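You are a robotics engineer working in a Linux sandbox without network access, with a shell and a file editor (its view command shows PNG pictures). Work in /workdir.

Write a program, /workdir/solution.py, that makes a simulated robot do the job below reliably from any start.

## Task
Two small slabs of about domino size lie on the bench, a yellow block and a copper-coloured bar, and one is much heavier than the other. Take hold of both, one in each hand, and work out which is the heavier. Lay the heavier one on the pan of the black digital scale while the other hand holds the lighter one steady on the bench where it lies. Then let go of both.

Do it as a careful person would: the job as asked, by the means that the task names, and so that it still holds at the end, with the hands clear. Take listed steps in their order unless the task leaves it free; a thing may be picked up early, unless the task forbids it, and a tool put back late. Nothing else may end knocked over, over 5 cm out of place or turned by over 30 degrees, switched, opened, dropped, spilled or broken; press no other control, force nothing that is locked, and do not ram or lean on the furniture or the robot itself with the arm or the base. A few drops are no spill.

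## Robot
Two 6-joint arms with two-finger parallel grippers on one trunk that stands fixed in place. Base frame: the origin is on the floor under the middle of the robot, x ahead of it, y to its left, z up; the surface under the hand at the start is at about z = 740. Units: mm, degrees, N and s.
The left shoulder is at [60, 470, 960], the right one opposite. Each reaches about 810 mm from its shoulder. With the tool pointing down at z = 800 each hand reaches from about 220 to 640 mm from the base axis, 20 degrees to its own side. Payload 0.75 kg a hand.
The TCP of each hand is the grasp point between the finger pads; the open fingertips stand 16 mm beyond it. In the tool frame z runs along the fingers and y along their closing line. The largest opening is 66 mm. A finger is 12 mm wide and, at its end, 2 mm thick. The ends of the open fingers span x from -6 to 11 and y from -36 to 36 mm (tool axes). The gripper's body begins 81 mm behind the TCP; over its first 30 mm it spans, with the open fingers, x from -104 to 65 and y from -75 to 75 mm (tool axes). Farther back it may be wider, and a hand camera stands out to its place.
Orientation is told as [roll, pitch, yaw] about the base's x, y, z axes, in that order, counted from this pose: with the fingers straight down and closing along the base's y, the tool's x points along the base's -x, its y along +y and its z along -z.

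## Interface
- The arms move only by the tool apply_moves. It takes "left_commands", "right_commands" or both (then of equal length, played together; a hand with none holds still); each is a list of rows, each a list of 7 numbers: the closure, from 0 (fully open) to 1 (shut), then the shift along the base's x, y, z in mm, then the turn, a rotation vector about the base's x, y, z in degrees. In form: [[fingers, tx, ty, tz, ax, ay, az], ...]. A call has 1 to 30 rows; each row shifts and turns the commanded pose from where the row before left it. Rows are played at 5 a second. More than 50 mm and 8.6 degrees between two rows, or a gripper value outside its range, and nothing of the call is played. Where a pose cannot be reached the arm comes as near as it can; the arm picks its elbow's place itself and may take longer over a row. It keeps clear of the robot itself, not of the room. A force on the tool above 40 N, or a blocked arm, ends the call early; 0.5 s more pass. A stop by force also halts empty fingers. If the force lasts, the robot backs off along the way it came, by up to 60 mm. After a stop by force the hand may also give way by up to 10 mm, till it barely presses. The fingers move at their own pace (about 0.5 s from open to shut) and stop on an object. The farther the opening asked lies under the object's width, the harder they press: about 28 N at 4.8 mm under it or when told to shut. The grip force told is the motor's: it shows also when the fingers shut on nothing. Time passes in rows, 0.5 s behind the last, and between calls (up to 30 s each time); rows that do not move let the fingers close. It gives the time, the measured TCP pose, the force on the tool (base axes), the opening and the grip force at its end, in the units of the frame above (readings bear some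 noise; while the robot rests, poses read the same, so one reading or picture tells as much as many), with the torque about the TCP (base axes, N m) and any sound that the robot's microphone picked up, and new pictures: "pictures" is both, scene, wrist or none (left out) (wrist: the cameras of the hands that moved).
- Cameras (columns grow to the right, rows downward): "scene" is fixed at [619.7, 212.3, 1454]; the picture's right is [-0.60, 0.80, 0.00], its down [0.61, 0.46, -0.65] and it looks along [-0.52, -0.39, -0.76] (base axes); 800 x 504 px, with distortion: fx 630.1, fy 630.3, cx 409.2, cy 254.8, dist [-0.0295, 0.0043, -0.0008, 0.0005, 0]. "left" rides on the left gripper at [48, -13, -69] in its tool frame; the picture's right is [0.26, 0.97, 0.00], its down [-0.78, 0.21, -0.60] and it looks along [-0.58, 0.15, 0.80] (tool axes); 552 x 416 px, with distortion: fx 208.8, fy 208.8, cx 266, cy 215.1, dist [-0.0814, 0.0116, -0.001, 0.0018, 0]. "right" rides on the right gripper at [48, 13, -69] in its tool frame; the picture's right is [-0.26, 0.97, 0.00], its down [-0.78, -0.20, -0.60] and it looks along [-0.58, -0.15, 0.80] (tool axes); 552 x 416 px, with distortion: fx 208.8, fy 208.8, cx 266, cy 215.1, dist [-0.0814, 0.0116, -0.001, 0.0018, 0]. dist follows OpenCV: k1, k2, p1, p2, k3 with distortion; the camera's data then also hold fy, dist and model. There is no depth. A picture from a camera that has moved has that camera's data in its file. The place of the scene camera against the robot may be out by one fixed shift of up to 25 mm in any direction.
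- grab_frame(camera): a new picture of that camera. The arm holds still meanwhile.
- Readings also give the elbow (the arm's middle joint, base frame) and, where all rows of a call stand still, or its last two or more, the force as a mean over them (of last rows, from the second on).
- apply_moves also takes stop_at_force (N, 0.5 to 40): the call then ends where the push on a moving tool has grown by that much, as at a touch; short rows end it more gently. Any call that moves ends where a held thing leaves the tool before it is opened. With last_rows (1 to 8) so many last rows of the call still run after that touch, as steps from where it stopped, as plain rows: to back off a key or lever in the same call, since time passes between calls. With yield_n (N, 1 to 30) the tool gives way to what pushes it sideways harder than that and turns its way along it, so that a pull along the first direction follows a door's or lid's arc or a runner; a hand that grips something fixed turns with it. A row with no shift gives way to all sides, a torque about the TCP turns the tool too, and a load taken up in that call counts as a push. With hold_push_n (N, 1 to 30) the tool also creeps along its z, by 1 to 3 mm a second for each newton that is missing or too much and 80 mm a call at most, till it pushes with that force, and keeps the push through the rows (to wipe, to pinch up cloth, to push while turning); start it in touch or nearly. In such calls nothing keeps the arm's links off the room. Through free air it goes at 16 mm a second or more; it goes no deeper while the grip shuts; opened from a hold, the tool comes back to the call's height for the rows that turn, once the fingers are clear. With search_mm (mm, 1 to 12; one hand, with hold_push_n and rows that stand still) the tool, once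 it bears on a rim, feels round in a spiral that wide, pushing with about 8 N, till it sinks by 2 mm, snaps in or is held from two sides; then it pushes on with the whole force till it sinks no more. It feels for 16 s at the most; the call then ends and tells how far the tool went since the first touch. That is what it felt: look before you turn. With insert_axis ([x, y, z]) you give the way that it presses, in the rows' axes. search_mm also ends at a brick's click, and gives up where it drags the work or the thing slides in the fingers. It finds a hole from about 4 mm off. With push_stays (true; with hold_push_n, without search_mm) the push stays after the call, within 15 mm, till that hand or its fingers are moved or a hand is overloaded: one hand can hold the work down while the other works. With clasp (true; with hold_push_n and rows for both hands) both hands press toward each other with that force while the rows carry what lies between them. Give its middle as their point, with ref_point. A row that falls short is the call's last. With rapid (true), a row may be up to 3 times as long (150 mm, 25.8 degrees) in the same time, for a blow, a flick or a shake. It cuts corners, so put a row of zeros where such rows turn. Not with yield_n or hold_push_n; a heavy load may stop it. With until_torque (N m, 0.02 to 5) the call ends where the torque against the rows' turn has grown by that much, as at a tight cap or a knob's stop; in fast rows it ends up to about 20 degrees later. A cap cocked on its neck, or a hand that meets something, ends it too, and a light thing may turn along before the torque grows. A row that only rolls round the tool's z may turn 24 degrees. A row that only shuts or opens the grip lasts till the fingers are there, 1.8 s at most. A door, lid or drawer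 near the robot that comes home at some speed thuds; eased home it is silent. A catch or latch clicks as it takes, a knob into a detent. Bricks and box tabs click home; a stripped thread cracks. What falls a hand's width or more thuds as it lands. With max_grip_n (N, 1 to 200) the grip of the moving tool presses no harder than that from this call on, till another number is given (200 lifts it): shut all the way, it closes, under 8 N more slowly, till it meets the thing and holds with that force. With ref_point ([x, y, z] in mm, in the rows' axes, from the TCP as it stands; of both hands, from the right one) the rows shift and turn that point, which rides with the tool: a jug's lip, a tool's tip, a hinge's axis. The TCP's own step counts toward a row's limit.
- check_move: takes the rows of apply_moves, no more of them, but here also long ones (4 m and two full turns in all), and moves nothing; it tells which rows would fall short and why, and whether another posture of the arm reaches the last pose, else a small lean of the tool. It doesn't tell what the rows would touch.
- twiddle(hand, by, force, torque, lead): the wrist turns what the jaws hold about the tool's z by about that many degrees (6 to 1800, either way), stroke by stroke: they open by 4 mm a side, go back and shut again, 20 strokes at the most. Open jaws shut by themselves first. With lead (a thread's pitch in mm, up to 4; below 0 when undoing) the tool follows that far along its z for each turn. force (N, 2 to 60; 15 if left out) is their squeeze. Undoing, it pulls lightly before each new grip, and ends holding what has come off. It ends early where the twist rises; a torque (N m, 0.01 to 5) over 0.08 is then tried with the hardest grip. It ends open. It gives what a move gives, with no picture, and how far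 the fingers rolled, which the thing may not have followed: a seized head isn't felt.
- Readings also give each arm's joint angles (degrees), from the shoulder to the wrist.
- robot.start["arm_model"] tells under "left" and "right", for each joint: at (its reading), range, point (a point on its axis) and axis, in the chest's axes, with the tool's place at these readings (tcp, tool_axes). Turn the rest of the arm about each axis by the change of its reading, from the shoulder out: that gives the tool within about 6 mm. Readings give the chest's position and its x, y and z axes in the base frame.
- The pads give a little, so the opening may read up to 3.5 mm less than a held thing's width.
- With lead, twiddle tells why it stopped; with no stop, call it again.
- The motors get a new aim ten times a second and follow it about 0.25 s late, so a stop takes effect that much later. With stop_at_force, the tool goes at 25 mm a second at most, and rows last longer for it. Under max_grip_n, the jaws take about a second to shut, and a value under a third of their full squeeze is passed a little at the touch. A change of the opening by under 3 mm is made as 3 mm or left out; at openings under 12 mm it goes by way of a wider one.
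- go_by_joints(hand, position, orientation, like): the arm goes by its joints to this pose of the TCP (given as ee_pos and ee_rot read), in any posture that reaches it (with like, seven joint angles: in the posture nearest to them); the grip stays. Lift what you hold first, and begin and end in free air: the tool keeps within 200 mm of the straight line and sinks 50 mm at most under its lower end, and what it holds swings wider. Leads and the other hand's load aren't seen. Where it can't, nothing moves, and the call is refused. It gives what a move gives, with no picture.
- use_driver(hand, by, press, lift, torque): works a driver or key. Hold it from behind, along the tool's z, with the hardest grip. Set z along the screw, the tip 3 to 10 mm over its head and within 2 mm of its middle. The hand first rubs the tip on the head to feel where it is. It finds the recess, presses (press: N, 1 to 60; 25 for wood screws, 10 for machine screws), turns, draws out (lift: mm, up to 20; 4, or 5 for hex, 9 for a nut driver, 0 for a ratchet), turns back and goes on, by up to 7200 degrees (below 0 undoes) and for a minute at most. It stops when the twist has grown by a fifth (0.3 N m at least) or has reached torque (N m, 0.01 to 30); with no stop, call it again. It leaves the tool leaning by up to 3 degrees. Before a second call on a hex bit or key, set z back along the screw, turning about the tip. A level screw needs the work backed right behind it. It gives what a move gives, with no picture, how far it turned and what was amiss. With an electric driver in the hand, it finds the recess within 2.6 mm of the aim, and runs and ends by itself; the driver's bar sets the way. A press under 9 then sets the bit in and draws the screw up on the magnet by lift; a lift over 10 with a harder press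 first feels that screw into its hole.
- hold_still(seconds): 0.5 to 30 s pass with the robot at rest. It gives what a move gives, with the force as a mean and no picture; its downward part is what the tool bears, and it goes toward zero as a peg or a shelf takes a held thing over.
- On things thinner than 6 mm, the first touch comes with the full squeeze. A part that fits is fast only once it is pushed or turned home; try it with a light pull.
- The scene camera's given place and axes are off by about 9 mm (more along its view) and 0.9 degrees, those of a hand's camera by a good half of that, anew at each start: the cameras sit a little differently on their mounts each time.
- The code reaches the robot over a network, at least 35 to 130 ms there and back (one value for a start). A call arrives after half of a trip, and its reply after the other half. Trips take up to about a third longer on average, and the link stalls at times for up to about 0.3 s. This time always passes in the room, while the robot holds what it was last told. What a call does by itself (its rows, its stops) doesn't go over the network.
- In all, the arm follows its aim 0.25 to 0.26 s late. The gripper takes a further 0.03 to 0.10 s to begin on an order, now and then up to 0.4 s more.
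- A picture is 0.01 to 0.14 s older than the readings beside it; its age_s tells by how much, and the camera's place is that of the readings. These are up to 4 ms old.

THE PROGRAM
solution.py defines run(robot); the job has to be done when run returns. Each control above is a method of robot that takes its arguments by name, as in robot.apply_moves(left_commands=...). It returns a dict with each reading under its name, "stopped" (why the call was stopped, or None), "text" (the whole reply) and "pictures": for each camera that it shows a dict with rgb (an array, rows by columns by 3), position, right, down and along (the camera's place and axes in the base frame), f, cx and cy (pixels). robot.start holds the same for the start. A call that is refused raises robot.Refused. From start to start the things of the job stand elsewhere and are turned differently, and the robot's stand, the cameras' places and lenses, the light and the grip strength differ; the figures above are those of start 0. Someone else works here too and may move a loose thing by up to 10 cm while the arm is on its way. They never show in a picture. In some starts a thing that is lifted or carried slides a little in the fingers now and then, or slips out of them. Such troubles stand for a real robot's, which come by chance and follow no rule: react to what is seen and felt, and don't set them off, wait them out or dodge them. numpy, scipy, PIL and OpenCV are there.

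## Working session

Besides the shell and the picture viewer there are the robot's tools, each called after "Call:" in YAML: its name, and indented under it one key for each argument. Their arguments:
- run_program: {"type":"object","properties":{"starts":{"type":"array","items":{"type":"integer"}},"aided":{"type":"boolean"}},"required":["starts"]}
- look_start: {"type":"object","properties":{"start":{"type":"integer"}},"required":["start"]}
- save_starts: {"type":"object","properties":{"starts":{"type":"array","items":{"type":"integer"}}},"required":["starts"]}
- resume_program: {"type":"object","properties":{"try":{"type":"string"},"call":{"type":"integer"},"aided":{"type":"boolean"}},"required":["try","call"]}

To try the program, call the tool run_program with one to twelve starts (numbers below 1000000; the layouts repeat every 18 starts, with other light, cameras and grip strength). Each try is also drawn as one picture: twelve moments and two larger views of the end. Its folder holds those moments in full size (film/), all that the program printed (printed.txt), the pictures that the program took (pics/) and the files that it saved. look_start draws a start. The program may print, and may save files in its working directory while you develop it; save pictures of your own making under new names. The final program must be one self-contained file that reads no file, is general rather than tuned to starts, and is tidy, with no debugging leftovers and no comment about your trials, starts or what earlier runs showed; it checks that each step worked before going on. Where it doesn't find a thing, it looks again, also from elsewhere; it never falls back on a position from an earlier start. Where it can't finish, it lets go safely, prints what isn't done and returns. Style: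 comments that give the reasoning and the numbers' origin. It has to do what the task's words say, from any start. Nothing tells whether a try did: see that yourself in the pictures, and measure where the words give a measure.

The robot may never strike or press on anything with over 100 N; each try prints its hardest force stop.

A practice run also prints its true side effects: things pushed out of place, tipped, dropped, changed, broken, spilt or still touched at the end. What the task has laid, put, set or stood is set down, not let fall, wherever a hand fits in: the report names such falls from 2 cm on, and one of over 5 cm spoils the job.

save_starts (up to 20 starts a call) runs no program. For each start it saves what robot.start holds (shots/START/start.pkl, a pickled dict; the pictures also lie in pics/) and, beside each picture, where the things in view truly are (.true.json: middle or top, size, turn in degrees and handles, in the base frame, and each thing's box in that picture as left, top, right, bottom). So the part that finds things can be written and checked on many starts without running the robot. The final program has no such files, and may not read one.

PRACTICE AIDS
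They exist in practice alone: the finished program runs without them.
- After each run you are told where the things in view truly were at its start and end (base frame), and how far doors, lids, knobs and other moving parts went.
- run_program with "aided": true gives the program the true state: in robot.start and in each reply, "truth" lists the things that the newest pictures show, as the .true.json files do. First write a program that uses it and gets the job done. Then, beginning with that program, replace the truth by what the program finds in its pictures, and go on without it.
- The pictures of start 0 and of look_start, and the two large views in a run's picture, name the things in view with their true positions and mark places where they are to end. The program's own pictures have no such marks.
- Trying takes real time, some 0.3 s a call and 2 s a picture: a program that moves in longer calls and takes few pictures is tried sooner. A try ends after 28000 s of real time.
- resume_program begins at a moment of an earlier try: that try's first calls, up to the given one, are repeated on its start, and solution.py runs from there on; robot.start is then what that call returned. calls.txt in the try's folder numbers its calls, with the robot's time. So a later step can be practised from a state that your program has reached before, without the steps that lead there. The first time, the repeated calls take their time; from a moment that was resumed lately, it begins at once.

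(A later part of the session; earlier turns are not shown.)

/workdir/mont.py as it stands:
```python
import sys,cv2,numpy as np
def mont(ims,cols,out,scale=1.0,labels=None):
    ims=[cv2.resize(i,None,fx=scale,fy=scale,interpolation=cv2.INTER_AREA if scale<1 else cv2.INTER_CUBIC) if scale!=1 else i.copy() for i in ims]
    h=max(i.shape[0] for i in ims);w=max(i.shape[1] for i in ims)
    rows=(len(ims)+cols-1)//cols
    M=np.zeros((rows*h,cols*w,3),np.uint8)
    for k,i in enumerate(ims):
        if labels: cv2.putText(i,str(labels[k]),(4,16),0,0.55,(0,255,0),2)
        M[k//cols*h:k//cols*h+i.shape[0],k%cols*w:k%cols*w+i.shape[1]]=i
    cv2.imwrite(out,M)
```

View /workdir/view/scene0.png

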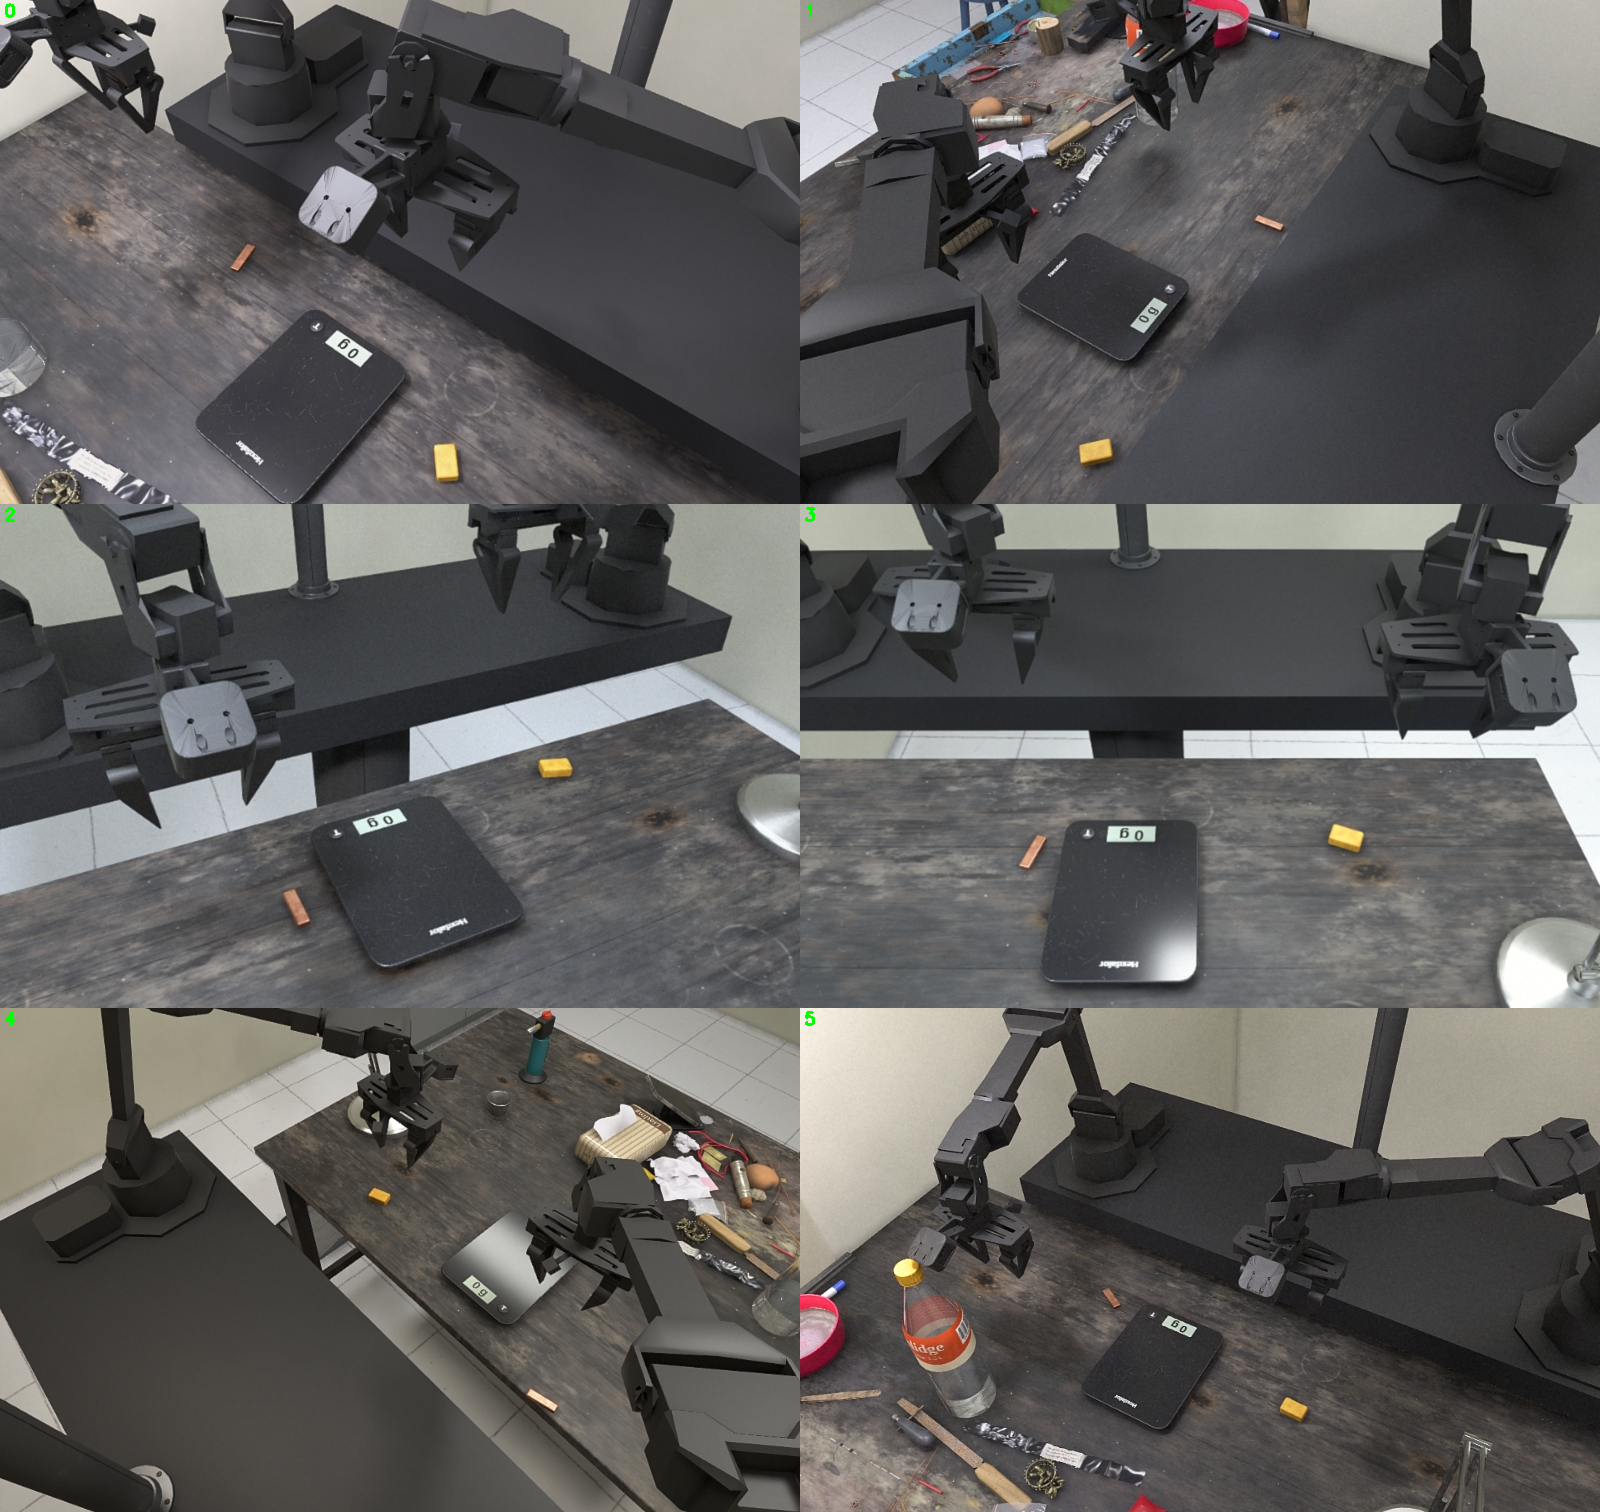

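View /workdir/view/scene1.png

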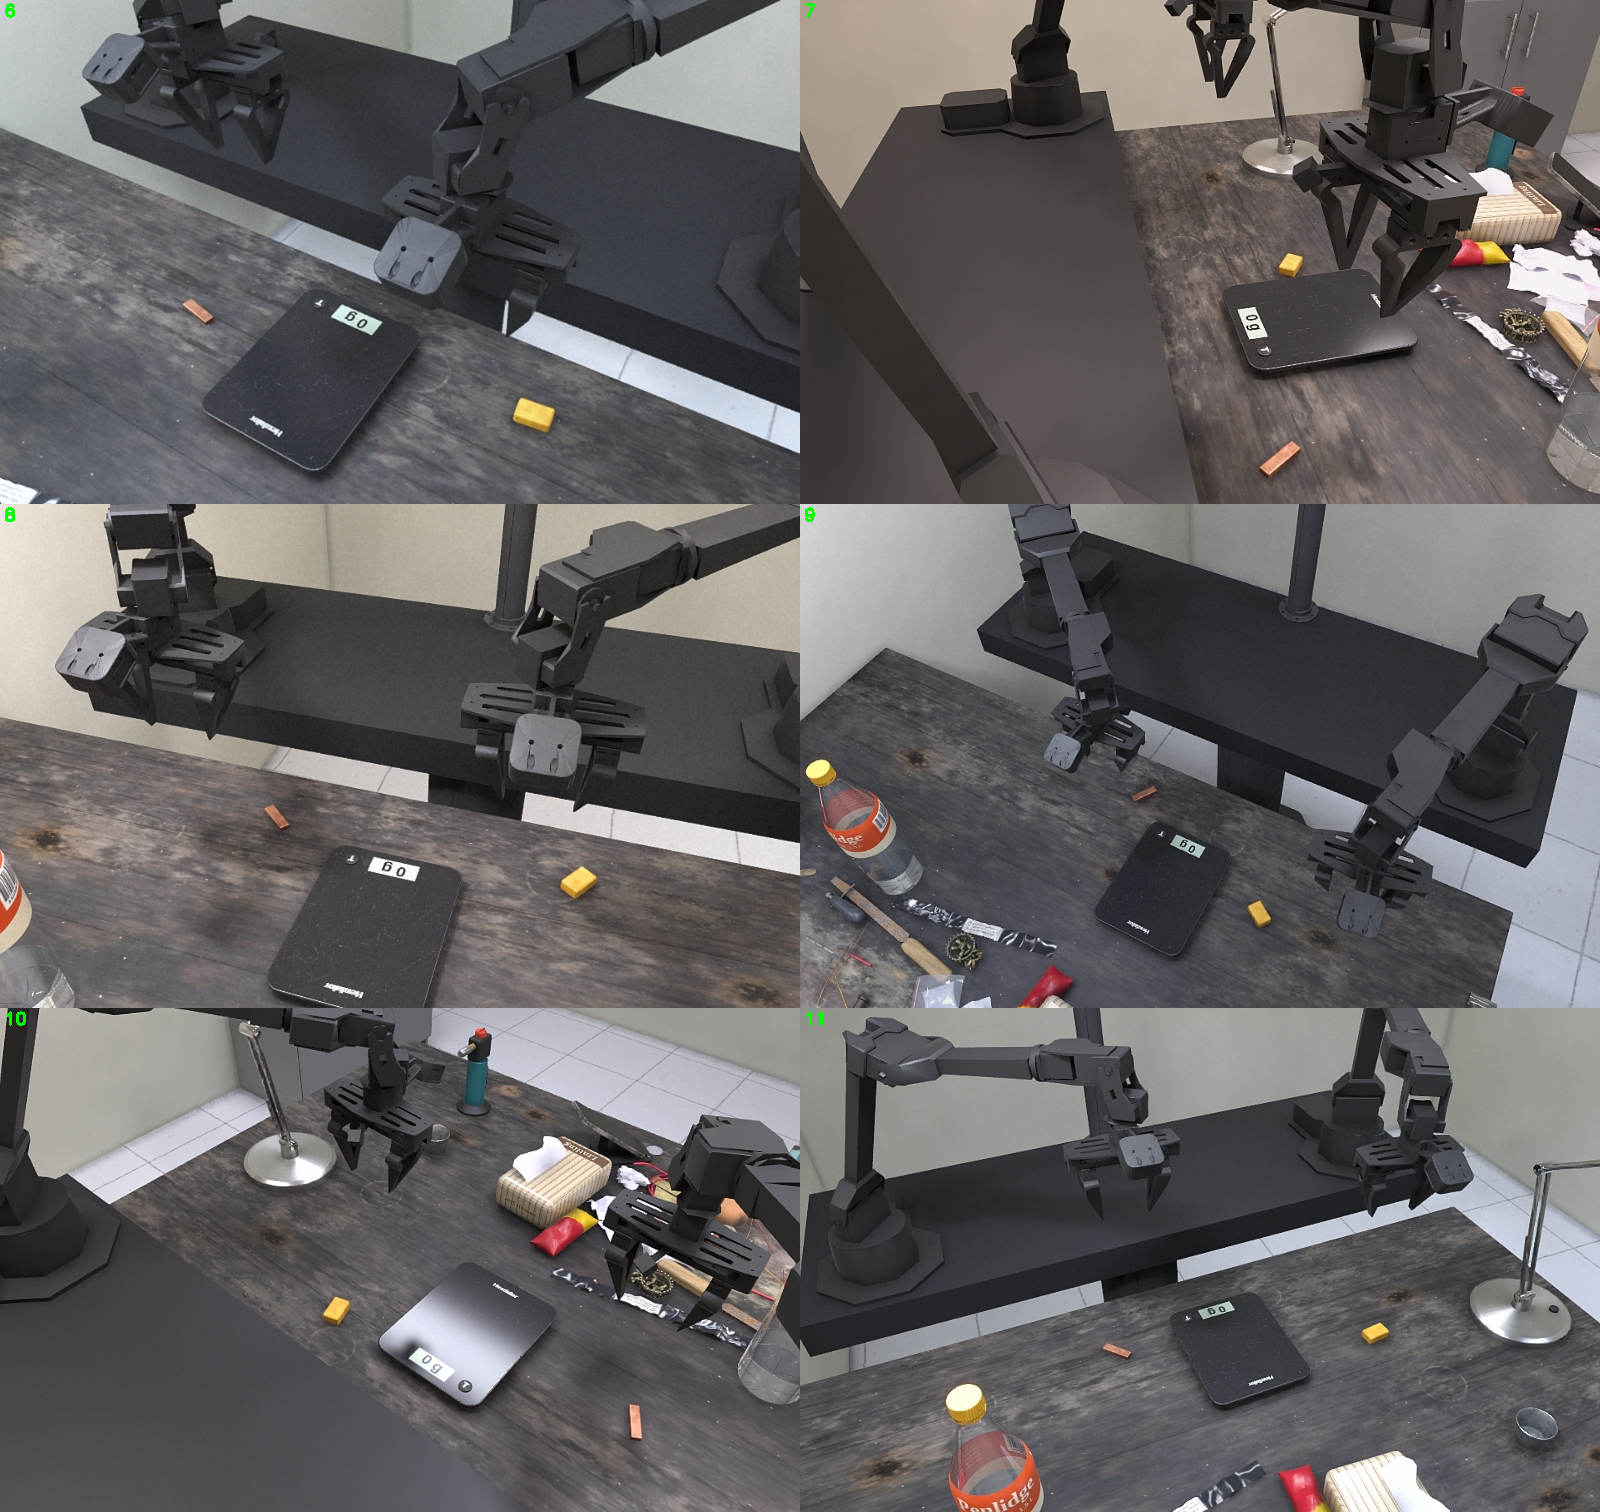

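View /workdir/view/scene2.png

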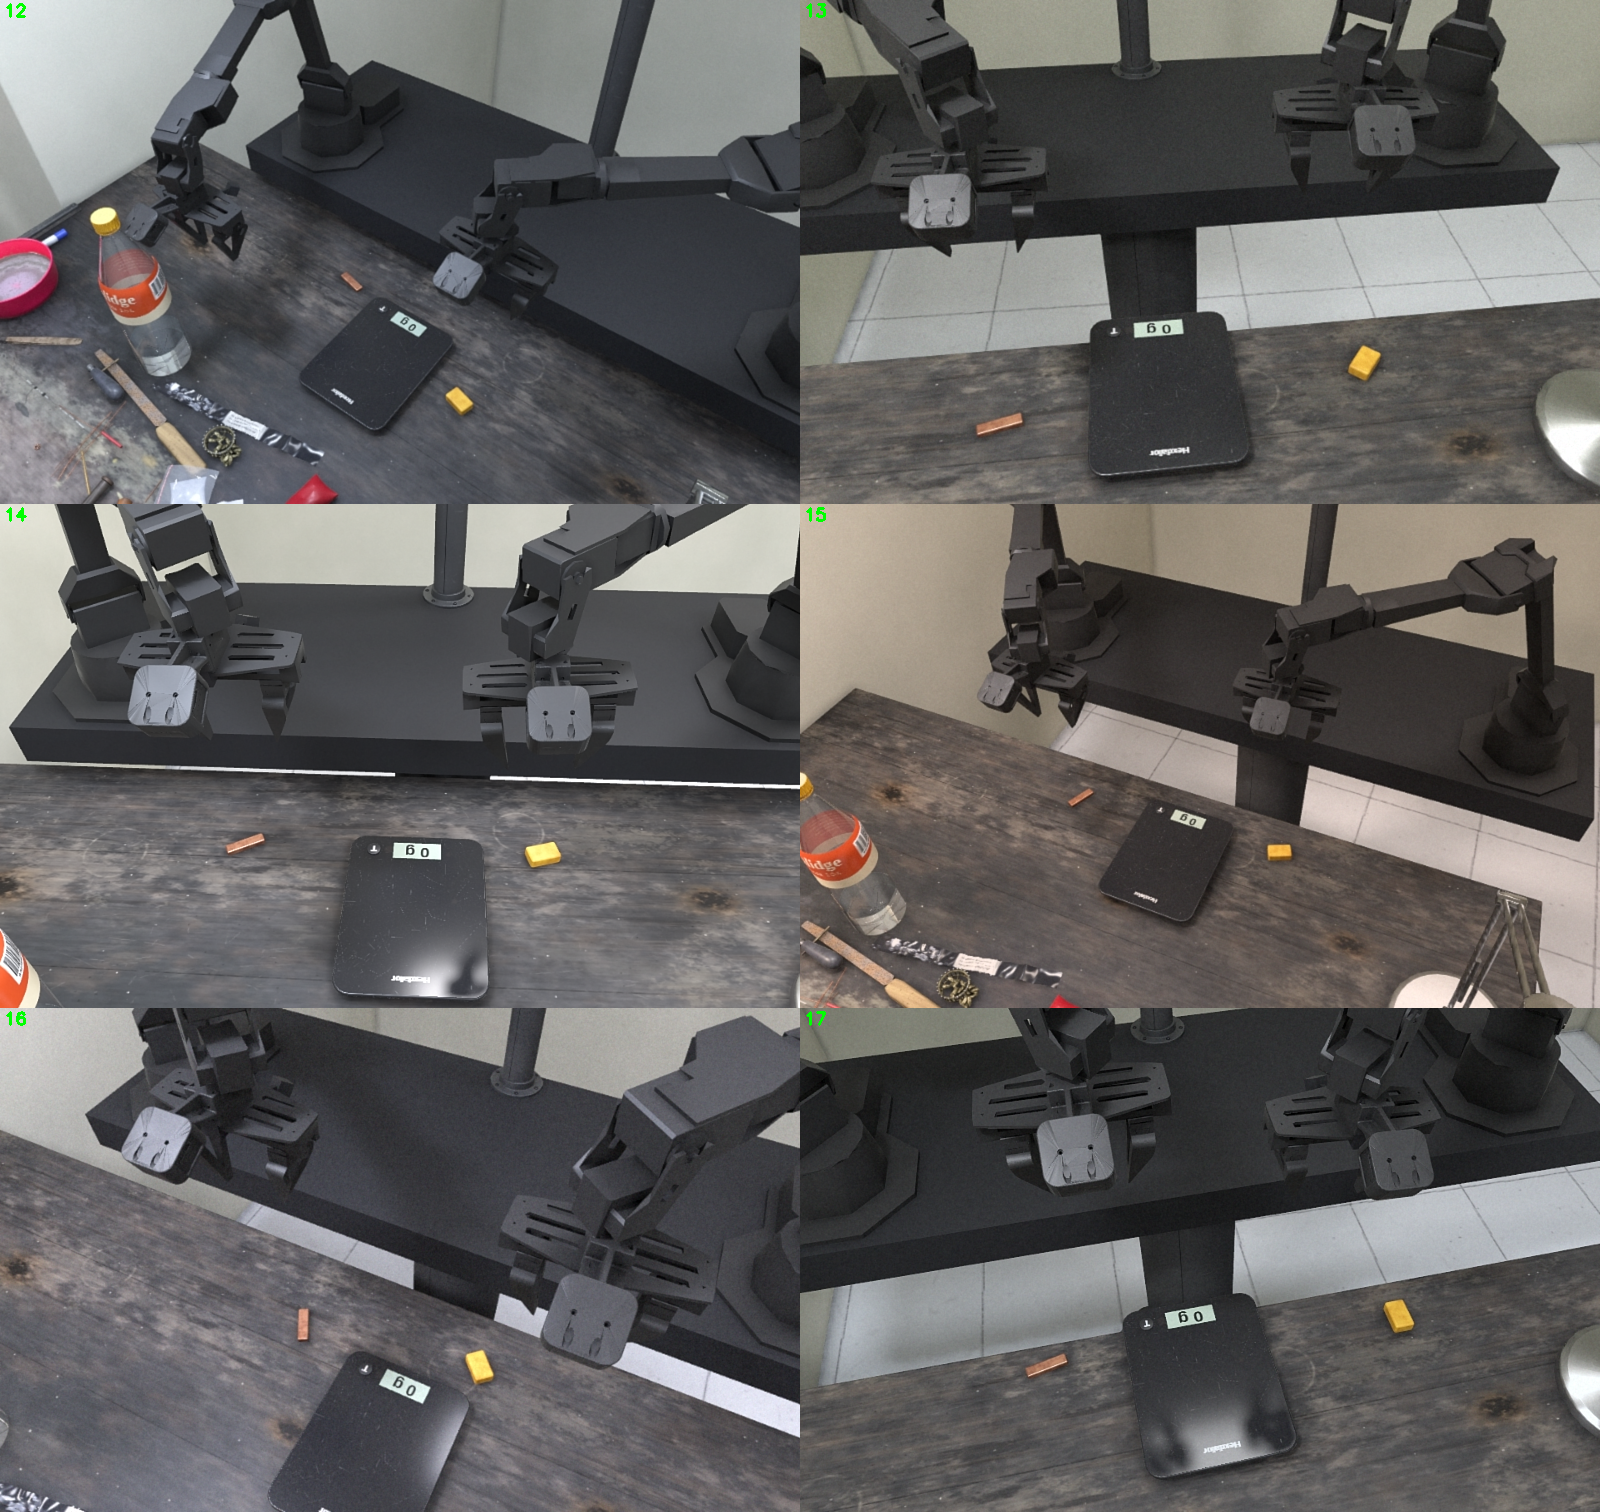

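```bash
cd /workdir; cat > truth.py <<'E'
import json
def truth(s):
    T={}
    for c in ['scene','left','right']:
        for t in json.load(open(f'shots/{s}/pics/000_{c}.true.json'))['things']:
            T.setdefault(t['name'],dict(t,cams=[]))['cams'].append(c[0])
    return T
E
python3 - <<'E'
from truth import *
for s in range(18):
    T=truth(s)
    print(s)
    for n,t in T.items():
        if any(k in n for k in ['ingot','beeswax','scale','block','bar']): print('   ',n,t.get('centre',t.get('top')),t.get('size'),t.get('yaw'),''.join(t['cams']))
    print('    other:',[(n,t.get('centre',t.get('top')),t.get('size')) for n,t in T.items() if not any(k in n for k in ['ingot','beeswax','scale','block','bar'])])
E
```

```text
0
    beeswax block [348.0, 80.0, 747.0] [40.0, 25.0, 15.0] -139.0 slr
    copper ingot [275.0, -339.0, 744.0] [50.0, 14.0, 8.0] 16.0 slr
    kitchen scale pan [408.0, -106.0, 758.0] [146.0, 140.0] -90.0 slr
    kitchen scale [390.0, -106.0, 749.0] [170.0, 220.0, 18.0] -90.0 slr
    kitchen scale tare button [304.0, -161.0, 759.0] None None slr
    other: [('lid', [588.0, -443.0, 1053.0], [33.0, 33.0, 16.0]), ('water bottle', [588.0, -443.0, 899.0], [87.0, 87.0, 318.0]), ('long plastic wrapper', [605.0, -263.0, 743.0], None), ('brass filigree ornament', [647.0, -240.0, 749.0], [64.0, 49.0, 18.0])]
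1
    beeswax block [243.0, 238.0, 747.0] [40.0, 25.0, 15.0] 45.0 slr
    copper ingot [246.0, -234.0, 744.0] [50.0, 14.0, 8.0] 3.0 slr
    kitchen scale pan [408.0, 35.0, 758.0] [146.0, 140.0] -90.0 slr
    kitchen scale tare button [304.0, -20.0, 759.0] None None slr
    kitchen scale [390.0, 35.0, 749.0] [170.0, 220.0, 18.0] -90.0 slr
    other: [('long plastic wrapper', [605.0, -213.0, 743.0], None), ('desk lamp', [609.0, 525.0, 968.0], [170.0, 374.0, 456.0]), ('water bottle', [588.0, -393.0, 899.0], [87.0, 87.0, 318.0]), ('brass filigree ornament', [647.0, -190.0, 749.0], [64.0, 49.0, 18.0]), ('red and yellow snack bag', [663.0, -31.0, 753.0], None)]
2
    beeswax block [315.0, 163.0, 747.0] [40.0, 25.0, 15.0] 71.0 slr
    copper ingot [406.0, -228.0, 744.0] [50.0, 14.0, 8.0] 2.0 slr
    kitchen scale pan [433.0, -100.0, 758.0] [146.0, 140.0] -90.0 slr
    kitchen scale tare button [329.0, -155.0, 759.0] None None slr
    kitchen scale [415.0, -100.0, 749.0] [170.0, 220.0, 18.0] -90.0 slr
    other: [('water bottle', [688.0, -493.0, 899.0], [87.0, 87.0, 318.0]), ('long plastic wrapper', [705.0, -313.0, 743.0], None), ('brass filigree ornament', [747.0, -290.0, 749.0], [64.0, 49.0, 18.0]), ('flat file', [778.0, -436.0, 748.0], [313.0, 63.0, 16.0]), ('red and yellow snack bag', [763.0, -131.0, 753.0], None), ('borax bag', [829.0, -276.0, 745.0], None), ('desk lamp', [634.0, 390.0, 968.0], [170.0, 374.0, 456.0]), ('black pin vice', [770.0, -529.0, 752.0], [98.0, 57.0, 25.0])]
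3
    beeswax block [353.0, 304.0, 747.0] [40.0, 25.0, 15.0] 68.0 slr
    copper ingot [372.0, -92.0, 744.0] [50.0, 14.0, 8.0] 163.0 slr
    kitchen scale pan [458.0, 31.0, 758.0] [146.0, 140.0] -90.0 slr
    kitchen scale tare button [354.0, -24.0, 759.0] None None slr
    kitchen scale [440.0, 31.0, 749.0] [170.0, 220.0, 18.0] -90.0 slr
    other: [('desk lamp', [659.0, 521.0, 968.0], [170.0, 374.0, 456.0]), ('long plastic wrapper', [655.0, -213.0, 743.0], None), ('steel parts cup', [770.0, 351.0, 758.0], [56.0, 55.0, 36.0]), ('water bottle', [638.0, -393.0, 899.0], [87.0, 87.0, 318.0])]
4
    beeswax block [405.0, 246.0, 747.0] [40.0, 25.0, 15.0] 109.0 slr
    copper ingot [310.0, -253.0, 744.0] [50.0, 14.0, 8.0] -78.0 slr
    kitchen scale pan [488.0, -50.0, 758.0] [146.0, 140.0] -90.0 slr
    kitchen scale tare button [384.0, -105.0, 759.0] None None slr
    kitchen scale [470.0, -50.0, 749.0] [170.0, 220.0, 18.0] -90.0 slr
    other: [('desk lamp', [689.0, 440.0, 968.0], [170.0, 374.0, 456.0]), ('long plastic wrapper', [755.0, -263.0, 743.0], None), ('water bottle', [738.0, -443.0, 899.0], [87.0, 87.0, 318.0])]
5
    beeswax block [358.0, 94.0, 747.0] [40.0, 25.0, 15.0] 88.0 slr
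    copper ingot [297.0, -305.0, 744.0] [50.0, 14.0, 8.0] 61.0 slr
    kitchen scale pan [408.0, -153.0, 758.0] [146.0, 140.0] -90.0 slr
    kitchen scale tare button [304.0, -208.0, 759.0] None None slr
    kitchen scale [390.0, -153.0, 749.0] [170.0, 220.0, 18.0] -90.0 slr
    other: [('lid', [591.0, -393.0, 1054.0], [33.0, 33.0, 16.0]), ('water bottle', [590.0, -393.0, 899.0], [87.0, 87.0, 318.0]), ('long plastic wrapper', [605.0, -213.0, 743.0], None), ('black pin vice', [670.0, -429.0, 752.0], [98.0, 57.0, 25.0]), ('flat file', [678.0, -336.0, 748.0], [313.0, 63.0, 16.0]), ('brass filigree ornament', [647.0, -190.0, 749.0], [64.0, 49.0, 18.0]), ('part stripped red wire', [744.0, -386.0, 742.0], [141.0, 16.0, 5.0]), ('thick copper wire', [751.0, -358.0, 742.0], [38.0, 135.0, 4.0]), ('fine copper wire', [774.0, -358.0, 742.0], [5.0, 109.0, 4.0]), ('desk lamp', [609.0, 337.0, 968.0], [170.0, 374.0, 456.0])]
6
    beeswax block [300.0, 241.0, 747.0] [40.0, 25.0, 15.0] 96.0 slr
    copper ingot [365.0, -192.0, 744.0] [50.0, 14.0, 8.0] 79.0 slr
    kitchen scale pan [390.0, 0.0, 758.0] [146.0, 140.0] -90.0 slr
    kitchen scale tare button [286.0, -55.0, 759.0] None None slr
    kitchen scale [372.0, 0.0, 749.0] [170.0, 220.0, 18.0] -90.0 slr
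    other: [('desk lamp', [591.0, 490.0, 968.0], [170.0, 374.0, 456.0]), ('steel parts cup', [702.0, 320.0, 758.0], [56.0, 55.0, 36.0]), ('long plastic wrapper', [655.0, -213.0, 743.0], None)]
7
    beeswax block [399.0, 5.0, 747.0] [40.0, 25.0, 15.0] 53.0 slr
    copper ingot [279.0, -321.0, 744.0] [50.0, 14.0, 8.0] 30.0 slr
    kitchen scale pan [408.0, -122.0, 758.0] [146.0, 140.0] -90.0 slr
    kitchen scale tare button [304.0, -177.0, 759.0] None None slr
    kitchen scale [390.0, -122.0, 749.0] [170.0, 220.0, 18.0] -90.0 slr
    other: [('water bottle', [588.0, -393.0, 899.0], [87.0, 87.0, 318.0]), ('long plastic wrapper', [605.0, -213.0, 743.0], None), ('brass filigree ornament', [647.0, -190.0, 749.0], [64.0, 49.0, 18.0]), ('black pin vice', [670.0, -429.0, 752.0], [98.0, 57.0, 25.0]), ('flat file', [678.0, -336.0, 748.0], [313.0, 63.0, 16.0])]
8
    beeswax block [301.0, 179.0, 747.0] [40.0, 25.0, 15.0] 145.0 slr
    copper ingot [297.0, -227.0, 744.0] [50.0, 14.0, 8.0] 51.0 slr
    kitchen scale pan [458.0, -42.0, 758.0] [146.0, 140.0] -90.0 slr
    kitchen scale [440.0, -42.0, 749.0] [170.0, 220.0, 18.0] -90.0 slr
    kitchen scale tare button [354.0, -97.0, 759.0] None None slr
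    other: [('water bottle', [638.0, -343.0, 899.0], [87.0, 87.0, 318.0]), ('long plastic wrapper', [655.0, -163.0, 743.0], None), ('brass filigree ornament', [697.0, -140.0, 749.0], [64.0, 49.0, 18.0]), ('red and yellow snack bag', [713.0, 19.0, 753.0], None), ('flat file', [728.0, -286.0, 748.0], [313.0, 63.0, 16.0]), ('black pin vice', [720.0, -379.0, 752.0], [98.0, 57.0, 25.0]), ('desk lamp', [659.0, 448.0, 968.0], [170.0, 374.0, 456.0]), ('striped tissue pack', [793.0, 91.0, 768.0], None), ('part stripped red wire', [794.0, -336.0, 742.0], [141.0, 16.0, 5.0]), ('borax bag', [779.0, -126.0, 745.0], None)]
9
    beeswax block [460.0, 216.0, 747.0] [40.0, 25.0, 15.0] 54.0 slr
    copper ingot [334.0, -89.0, 744.0] [50.0, 14.0, 8.0] -33.0 slr
    kitchen scale pan [508.0, 46.0, 758.0] [146.0, 140.0] -90.0 slr
    kitchen scale tare button [404.0, -9.0, 759.0] None None slr
    kitchen scale [490.0, 46.0, 749.0] [170.0, 220.0, 18.0] -90.0 slr
    other: [('desk lamp', [709.0, 536.0, 968.0], [170.0, 374.0, 456.0]), ('long plastic wrapper', [705.0, -213.0, 743.0], None), ('brass filigree ornament', [747.0, -190.0, 749.0], [64.0, 49.0, 18.0]), ('water bottle', [688.0, -393.0, 899.0], [87.0, 87.0, 318.0]), ('red and yellow snack bag', [763.0, -31.0, 753.0], None), ('steel parts cup', [820.0, 366.0, 758.0], [56.0, 55.0, 36.0]), ('lid', [688.0, -393.0, 1053.0], [33.0, 33.0, 16.0]), ('flat file', [778.0, -336.0, 748.0], [313.0, 63.0, 16.0])]
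10
    beeswax block [297.0, 134.0, 747.0] [40.0, 25.0, 15.0] 16.0 slr
    copper ingot [407.0, -282.0, 744.0] [50.0, 14.0, 8.0] 29.0 slr
    kitchen scale pan [408.0, -35.0, 758.0] [146.0, 140.0] -90.0 slr
    kitchen scale [390.0, -35.0, 749.0] [170.0, 220.0, 18.0] -90.0 slr
    kitchen scale tare button [304.0, -90.0, 759.0] None None slr
    other: [('water bottle', [588.0, -393.0, 899.0], [87.0, 87.0, 318.0]), ('long plastic wrapper', [605.0, -213.0, 743.0], None), ('brass filigree ornament', [647.0, -190.0, 749.0], [64.0, 49.0, 18.0]), ('flat file', [678.0, -336.0, 748.0], [313.0, 63.0, 16.0]), ('desk lamp', [609.0, 455.0, 968.0], [170.0, 374.0, 456.0]), ('red and yellow snack bag', [663.0, -31.0, 753.0], None), ('black pin vice', [670.0, -429.0, 752.0], [98.0, 57.0, 25.0]), ('steel parts cup', [720.0, 285.0, 758.0], [56.0, 55.0, 36.0]), ('striped tissue pack', [743.0, 41.0, 768.0], None), ('borax bag', [729.0, -176.0, 745.0], None), ('part stripped red wire', [744.0, -386.0, 742.0], [141.0, 16.0, 5.0])]
11
    beeswax block [469.0, 279.0, 747.0] [40.0, 25.0, 15.0] -84.0 slr
    copper ingot [333.0, -135.0, 744.0] [50.0, 14.0, 8.0] 41.0 slr
    kitchen scale pan [424.0, 50.0, 758.0] [146.0, 140.0] -90.0 slr
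    kitchen scale tare button [320.0, -5.0, 759.0] None None slr
    kitchen scale [406.0, 50.0, 749.0] [170.0, 220.0, 18.0] -90.0 slr
    other: [('desk lamp', [625.0, 540.0, 968.0], [170.0, 374.0, 456.0]), ('steel parts cup', [736.0, 370.0, 758.0], [56.0, 55.0, 36.0]), ('lid', [638.0, -343.0, 1053.0], [33.0, 33.0, 16.0]), ('desk lamp switch', [553.0, 587.0, 762.0], None), ('water bottle', [638.0, -343.0, 899.0], [87.0, 87.0, 318.0]), ('long plastic wrapper', [655.0, -163.0, 743.0], None), ('red and yellow snack bag', [713.0, 19.0, 753.0], None)]
12
    beeswax block [374.0, 53.0, 747.0] [40.0, 25.0, 15.0] -106.0 slr
    copper ingot [278.0, -245.0, 744.0] [50.0, 14.0, 8.0] -104.0 slr
    kitchen scale pan [408.0, -97.0, 758.0] [146.0, 140.0] -90.0 slr
    kitchen scale [390.0, -97.0, 749.0] [170.0, 220.0, 18.0] -90.0 slr
    kitchen scale tare button [304.0, -152.0, 759.0] None None slr
    other: [('water bottle', [588.0, -393.0, 899.0], [87.0, 87.0, 318.0]), ('lid', [588.0, -393.0, 1053.0], [33.0, 33.0, 16.0]), ('long plastic wrapper', [605.0, -213.0, 743.0], None), ('black pin vice', [670.0, -429.0, 752.0], [98.0, 57.0, 25.0]), ('flat file', [678.0, -336.0, 748.0], [313.0, 63.0, 16.0]), ('brass filigree ornament', [647.0, -190.0, 749.0], [64.0, 49.0, 18.0]), ('part stripped red wire', [744.0, -386.0, 742.0], [141.0, 16.0, 5.0]), ('thick copper wire', [751.0, -358.0, 742.0], [38.0, 135.0, 4.0]), ('fine copper wire', [774.0, -358.0, 742.0], [5.0, 109.0, 4.0]), ('borax bag', [729.0, -176.0, 745.0], None)]
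13
    beeswax block [430.0, 243.0, 747.0] [40.0, 25.0, 15.0] -41.0 slr
    copper ingot [467.0, -184.0, 744.0] [50.0, 14.0, 8.0] -77.0 slr
    kitchen scale pan [459.0, 0.0, 758.0] [146.0, 140.0] -90.0 slr
    kitchen scale tare button [355.0, -55.0, 759.0] None None slr
    kitchen scale [441.0, 0.0, 749.0] [170.0, 220.0, 18.0] -90.0 slr
    other: [('desk lamp', [660.0, 490.0, 968.0], [170.0, 374.0, 456.0])]
14
    beeswax block [294.0, 127.0, 747.0] [40.0, 25.0, 15.0] 107.0 slr
    copper ingot [292.0, -260.0, 744.0] [50.0, 14.0, 8.0] -61.0 slr
    kitchen scale pan [408.0, -34.0, 758.0] [146.0, 140.0] -90.0 slr
    kitchen scale [390.0, -34.0, 749.0] [170.0, 220.0, 18.0] -90.0 slr
    kitchen scale tare button [304.0, -89.0, 759.0] None None slr
    other: [('water bottle', [588.0, -393.0, 899.0], [87.0, 87.0, 318.0]), ('long plastic wrapper', [605.0, -213.0, 743.0], None), ('brass filigree ornament', [647.0, -190.0, 749.0], [64.0, 49.0, 18.0]), ('red and yellow snack bag', [663.0, -31.0, 753.0], None), ('flat file', [678.0, -336.0, 748.0], [313.0, 63.0, 16.0]), ('desk lamp', [609.0, 456.0, 968.0], [170.0, 374.0, 456.0]), ('striped tissue pack', [743.0, 41.0, 768.0], None), ('borax bag', [729.0, -176.0, 745.0], None)]
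15
    beeswax block [377.0, 123.0, 747.0] [40.0, 25.0, 15.0] 114.0 slr
    copper ingot [396.0, -262.0, 744.0] [50.0, 14.0, 8.0] -25.0 slr
    kitchen scale pan [481.0, -50.0, 758.0] [146.0, 140.0] -90.0 slr
    kitchen scale tare button [377.0, -105.0, 759.0] None None slr
    kitchen scale [463.0, -50.0, 749.0] [170.0, 220.0, 18.0] -90.0 slr
    other: [('lid', [738.0, -443.0, 1053.0], [33.0, 33.0, 16.0]), ('water bottle', [738.0, -443.0, 899.0], [87.0, 87.0, 318.0]), ('long plastic wrapper', [755.0, -263.0, 743.0], None), ('brass filigree ornament', [797.0, -240.0, 749.0], [64.0, 49.0, 18.0])]
16
    beeswax block [283.0, 129.0, 747.0] [40.0, 25.0, 15.0] 41.0 slr
    copper ingot [324.0, -113.0, 744.0] [50.0, 14.0, 8.0] 30.0 slr
    kitchen scale pan [458.0, 55.0, 758.0] [146.0, 140.0] -90.0 slr
    kitchen scale tare button [354.0, 0.0, 759.0] None None slr
    kitchen scale [440.0, 55.0, 749.0] [170.0, 220.0, 18.0] -90.0 slr
    other: [('water bottle', [638.0, -393.0, 899.0], [87.0, 87.0, 318.0]), ('long plastic wrapper', [655.0, -213.0, 743.0], None)]
17
    beeswax block [359.0, 209.0, 747.0] [40.0, 25.0, 15.0] 180.0 slr
    copper ingot [334.0, -232.0, 744.0] [50.0, 14.0, 8.0] -77.0 slr
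    kitchen scale pan [414.0, -50.0, 758.0] [146.0, 140.0] -90.0 slr
    kitchen scale tare button [310.0, -105.0, 759.0] None None slr
    kitchen scale [396.0, -50.0, 749.0] [170.0, 220.0, 18.0] -90.0 slr
    other: [('desk lamp', [615.0, 440.0, 968.0], [170.0, 374.0, 456.0])]
```

```bash
cd /workdir; python3 -c "
from mont import *
mont([cv2.imread(f'shots/{s}/pics/000_right.png') for s in range(12)],3,f'view/r.png',1,list(range(12)))
mont([cv2.imread(f'shots/{s}/pics/000_left.png') for s in range(12)],3,f'view/l.png',1,list(range(12)))
"
python3 - <<'E'
import pickle
for s in range(18):
    d=pickle.load(open(f'shots/{s}/start.pkl','rb'))
    print(s,d['left_ee_rot'],d['right_ee_rot'],[ (c,d['pictures'][c]['f'],d['pictures'][c]['cx'],d['pictures'][c]['cy'],d['pictures'][c]['rgb'].shape) for c in d['pictures']], d['chest position'])
E
```

```text
0 [0.6, 0.3, -0.1] [-0.1, 0.3, 0.0] [('scene', 630.1, 409.2, 254.8, (504, 800, 3)), ('right', 208.8, 266.0, 215.1, (416, 552, 3)), ('left', 208.8, 266.0, 215.1, (416, 552, 3))] [-0.2, 0.0, 959.8]
1 [0.4, 0.6, 0.0] [-0.6, 0.3, 0.0] [('scene', 603.8, 409.2, 254.8, (504, 800, 3)), ('right', 208.8, 266.0, 215.1, (416, 552, 3)), ('left', 208.8, 266.0, 215.1, (416, 552, 3))] [0.1, 0.0, 959.9]
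2 [0.7, 0.5, -0.1] [-0.1, 0.6, 0.2] [('scene', 664.1, 409.2, 254.8, (504, 800, 3)), ('right', 208.8, 266.0, 215.1, (416, 552, 3)), ('left', 208.8, 266.0, 215.1, (416, 552, 3))] [-0.0, 0.1, 960.0]
3 [0.2, 0.6, -0.1] [-0.5, 0.5, 0.2] [('scene', 641.2, 409.2, 254.8, (504, 800, 3)), ('right', 208.8, 266.0, 215.1, (416, 552, 3)), ('left', 208.8, 266.0, 215.1, (416, 552, 3))] [-0.0, 0.1, 960.0]
4 [0.5, 0.5, -0.1] [-0.4, 0.5, 0.0] [('scene', 512.7, 409.2, 254.8, (504, 800, 3)), ('right', 208.8, 266.0, 215.1, (416, 552, 3)), ('left', 208.8, 266.0, 215.1, (416, 552, 3))] [-0.1, 0.1, 960.1]
5 [0.7, 0.5, -0.1] [-0.3, 0.5, 0.1] [('scene', 664.1, 409.2, 254.8, (504, 800, 3)), ('right', 208.8, 266.0, 215.1, (416, 552, 3)), ('left', 208.8, 266.0, 215.1, (416, 552, 3))] [-0.2, -0.1, 960.1]
6 [0.5, 0.5, 0.0] [-0.5, 0.4, 0.2] [('scene', 664.1, 409.2, 254.8, (504, 800, 3)), ('right', 208.8, 266.0, 215.1, (416, 552, 3)), ('left', 208.8, 266.0, 215.1, (416, 552, 3))] [0.1, -0.1, 959.9]
7 [0.8, 0.4, -0.1] [-0.1, 0.5, 0.1] [('scene', 607.3, 409.2, 254.8, (504, 800, 3)), ('right', 208.8, 266.0, 215.1, (416, 552, 3)), ('left', 208.8, 266.0, 215.1, (416, 552, 3))] [0.2, 0.1, 960.0]
8 [0.6, 0.6, -0.1] [-0.4, 0.6, 0.1] [('scene', 660.8, 409.2, 254.8, (504, 800, 3)), ('right', 208.8, 266.0, 215.1, (416, 552, 3)), ('left', 208.8, 266.0, 215.1, (416, 552, 3))] [0.1, -0.1, 960.0]
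9 [0.2, 0.7, -0.1] [-0.7, 0.6, 0.1] [('scene', 664.1, 409.2, 254.8, (504, 800, 3)), ('right', 208.8, 266.0, 215.1, (416, 552, 3)), ('left', 208.8, 266.0, 215.1, (416, 552, 3))] [-0.0, 0.1, 960.0]
10 [0.6, 0.5, -0.1] [-0.4, 0.3, 0.1] [('scene', 664.1, 409.2, 254.8, (504, 800, 3)), ('right', 208.8, 266.0, 215.1, (416, 552, 3)), ('left', 208.8, 266.0, 215.1, (416, 552, 3))] [-0.2, -0.1, 960.0]
11 [0.3, 0.8, -0.1] [-0.5, 0.4, 0.1] [('scene', 664.1, 409.2, 254.8, (504, 800, 3)), ('right', 208.8, 266.0, 215.1, (416, 552, 3)), ('left', 208.8, 266.0, 215.1, (416, 552, 3))] [-0.1, 0.0, 960.1]
12 [0.6, 0.4, -0.1] [-0.4, 0.6, 0.1] [('scene', 664.1, 409.2, 254.8, (504, 800, 3)), ('right', 208.8, 266.0, 215.1, (416, 552, 3)), ('left', 208.8, 266.0, 215.1, (416, 552, 3))] [0.0, 0.1, 960.0]
13 [0.5, 0.5, 0.0] [-0.4, 0.5, 0.1] [('scene', 664.1, 409.2, 254.8, (504, 800, 3)), ('right', 208.8, 266.0, 215.1, (416, 552, 3)), ('left', 208.8, 266.0, 215.1, (416, 552, 3))] [0.2, -0.1, 960.0]
14 [0.6, 0.4, -0.1] [-0.6, 0.5, 0.1] [('scene', 649.8, 409.2, 254.8, (504, 800, 3)), ('right', 208.8, 266.0, 215.1, (416, 552, 3)), ('left', 208.8, 266.0, 215.1, (416, 552, 3))] [-0.1, -0.1, 960.0]
15 [0.6, 0.5, 0.0] [-0.4, 0.6, 0.1] [('scene', 664.1, 409.2, 254.8, (504, 800, 3)), ('right', 208.8, 266.0, 215.1, (416, 552, 3)), ('left', 208.8, 266.0, 215.1, (416, 552, 3))] [-0.0, 0.1, 959.9]
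16 [0.5, 0.4, 0.0] [-0.5, 0.4, 0.1] [('scene', 596.3, 409.2, 254.8, (504, 800, 3)), ('right', 208.8, 266.0, 215.1, (416, 552, 3)), ('left', 208.8, 266.0, 215.1, (416, 552, 3))] [-0.1, 0.3, 960.0]
17 [0.6, 0.4, 0.0] [-0.6, 0.4, 0.1] [('scene', 664.1, 409.2, 254.8, (504, 800, 3)), ('right', 208.8, 266.0, 215.1, (416, 552, 3)), ('left', 208.8, 266.0, 215.1, (416, 552, 3))] [-0.1, -0.2, 959.9]
```

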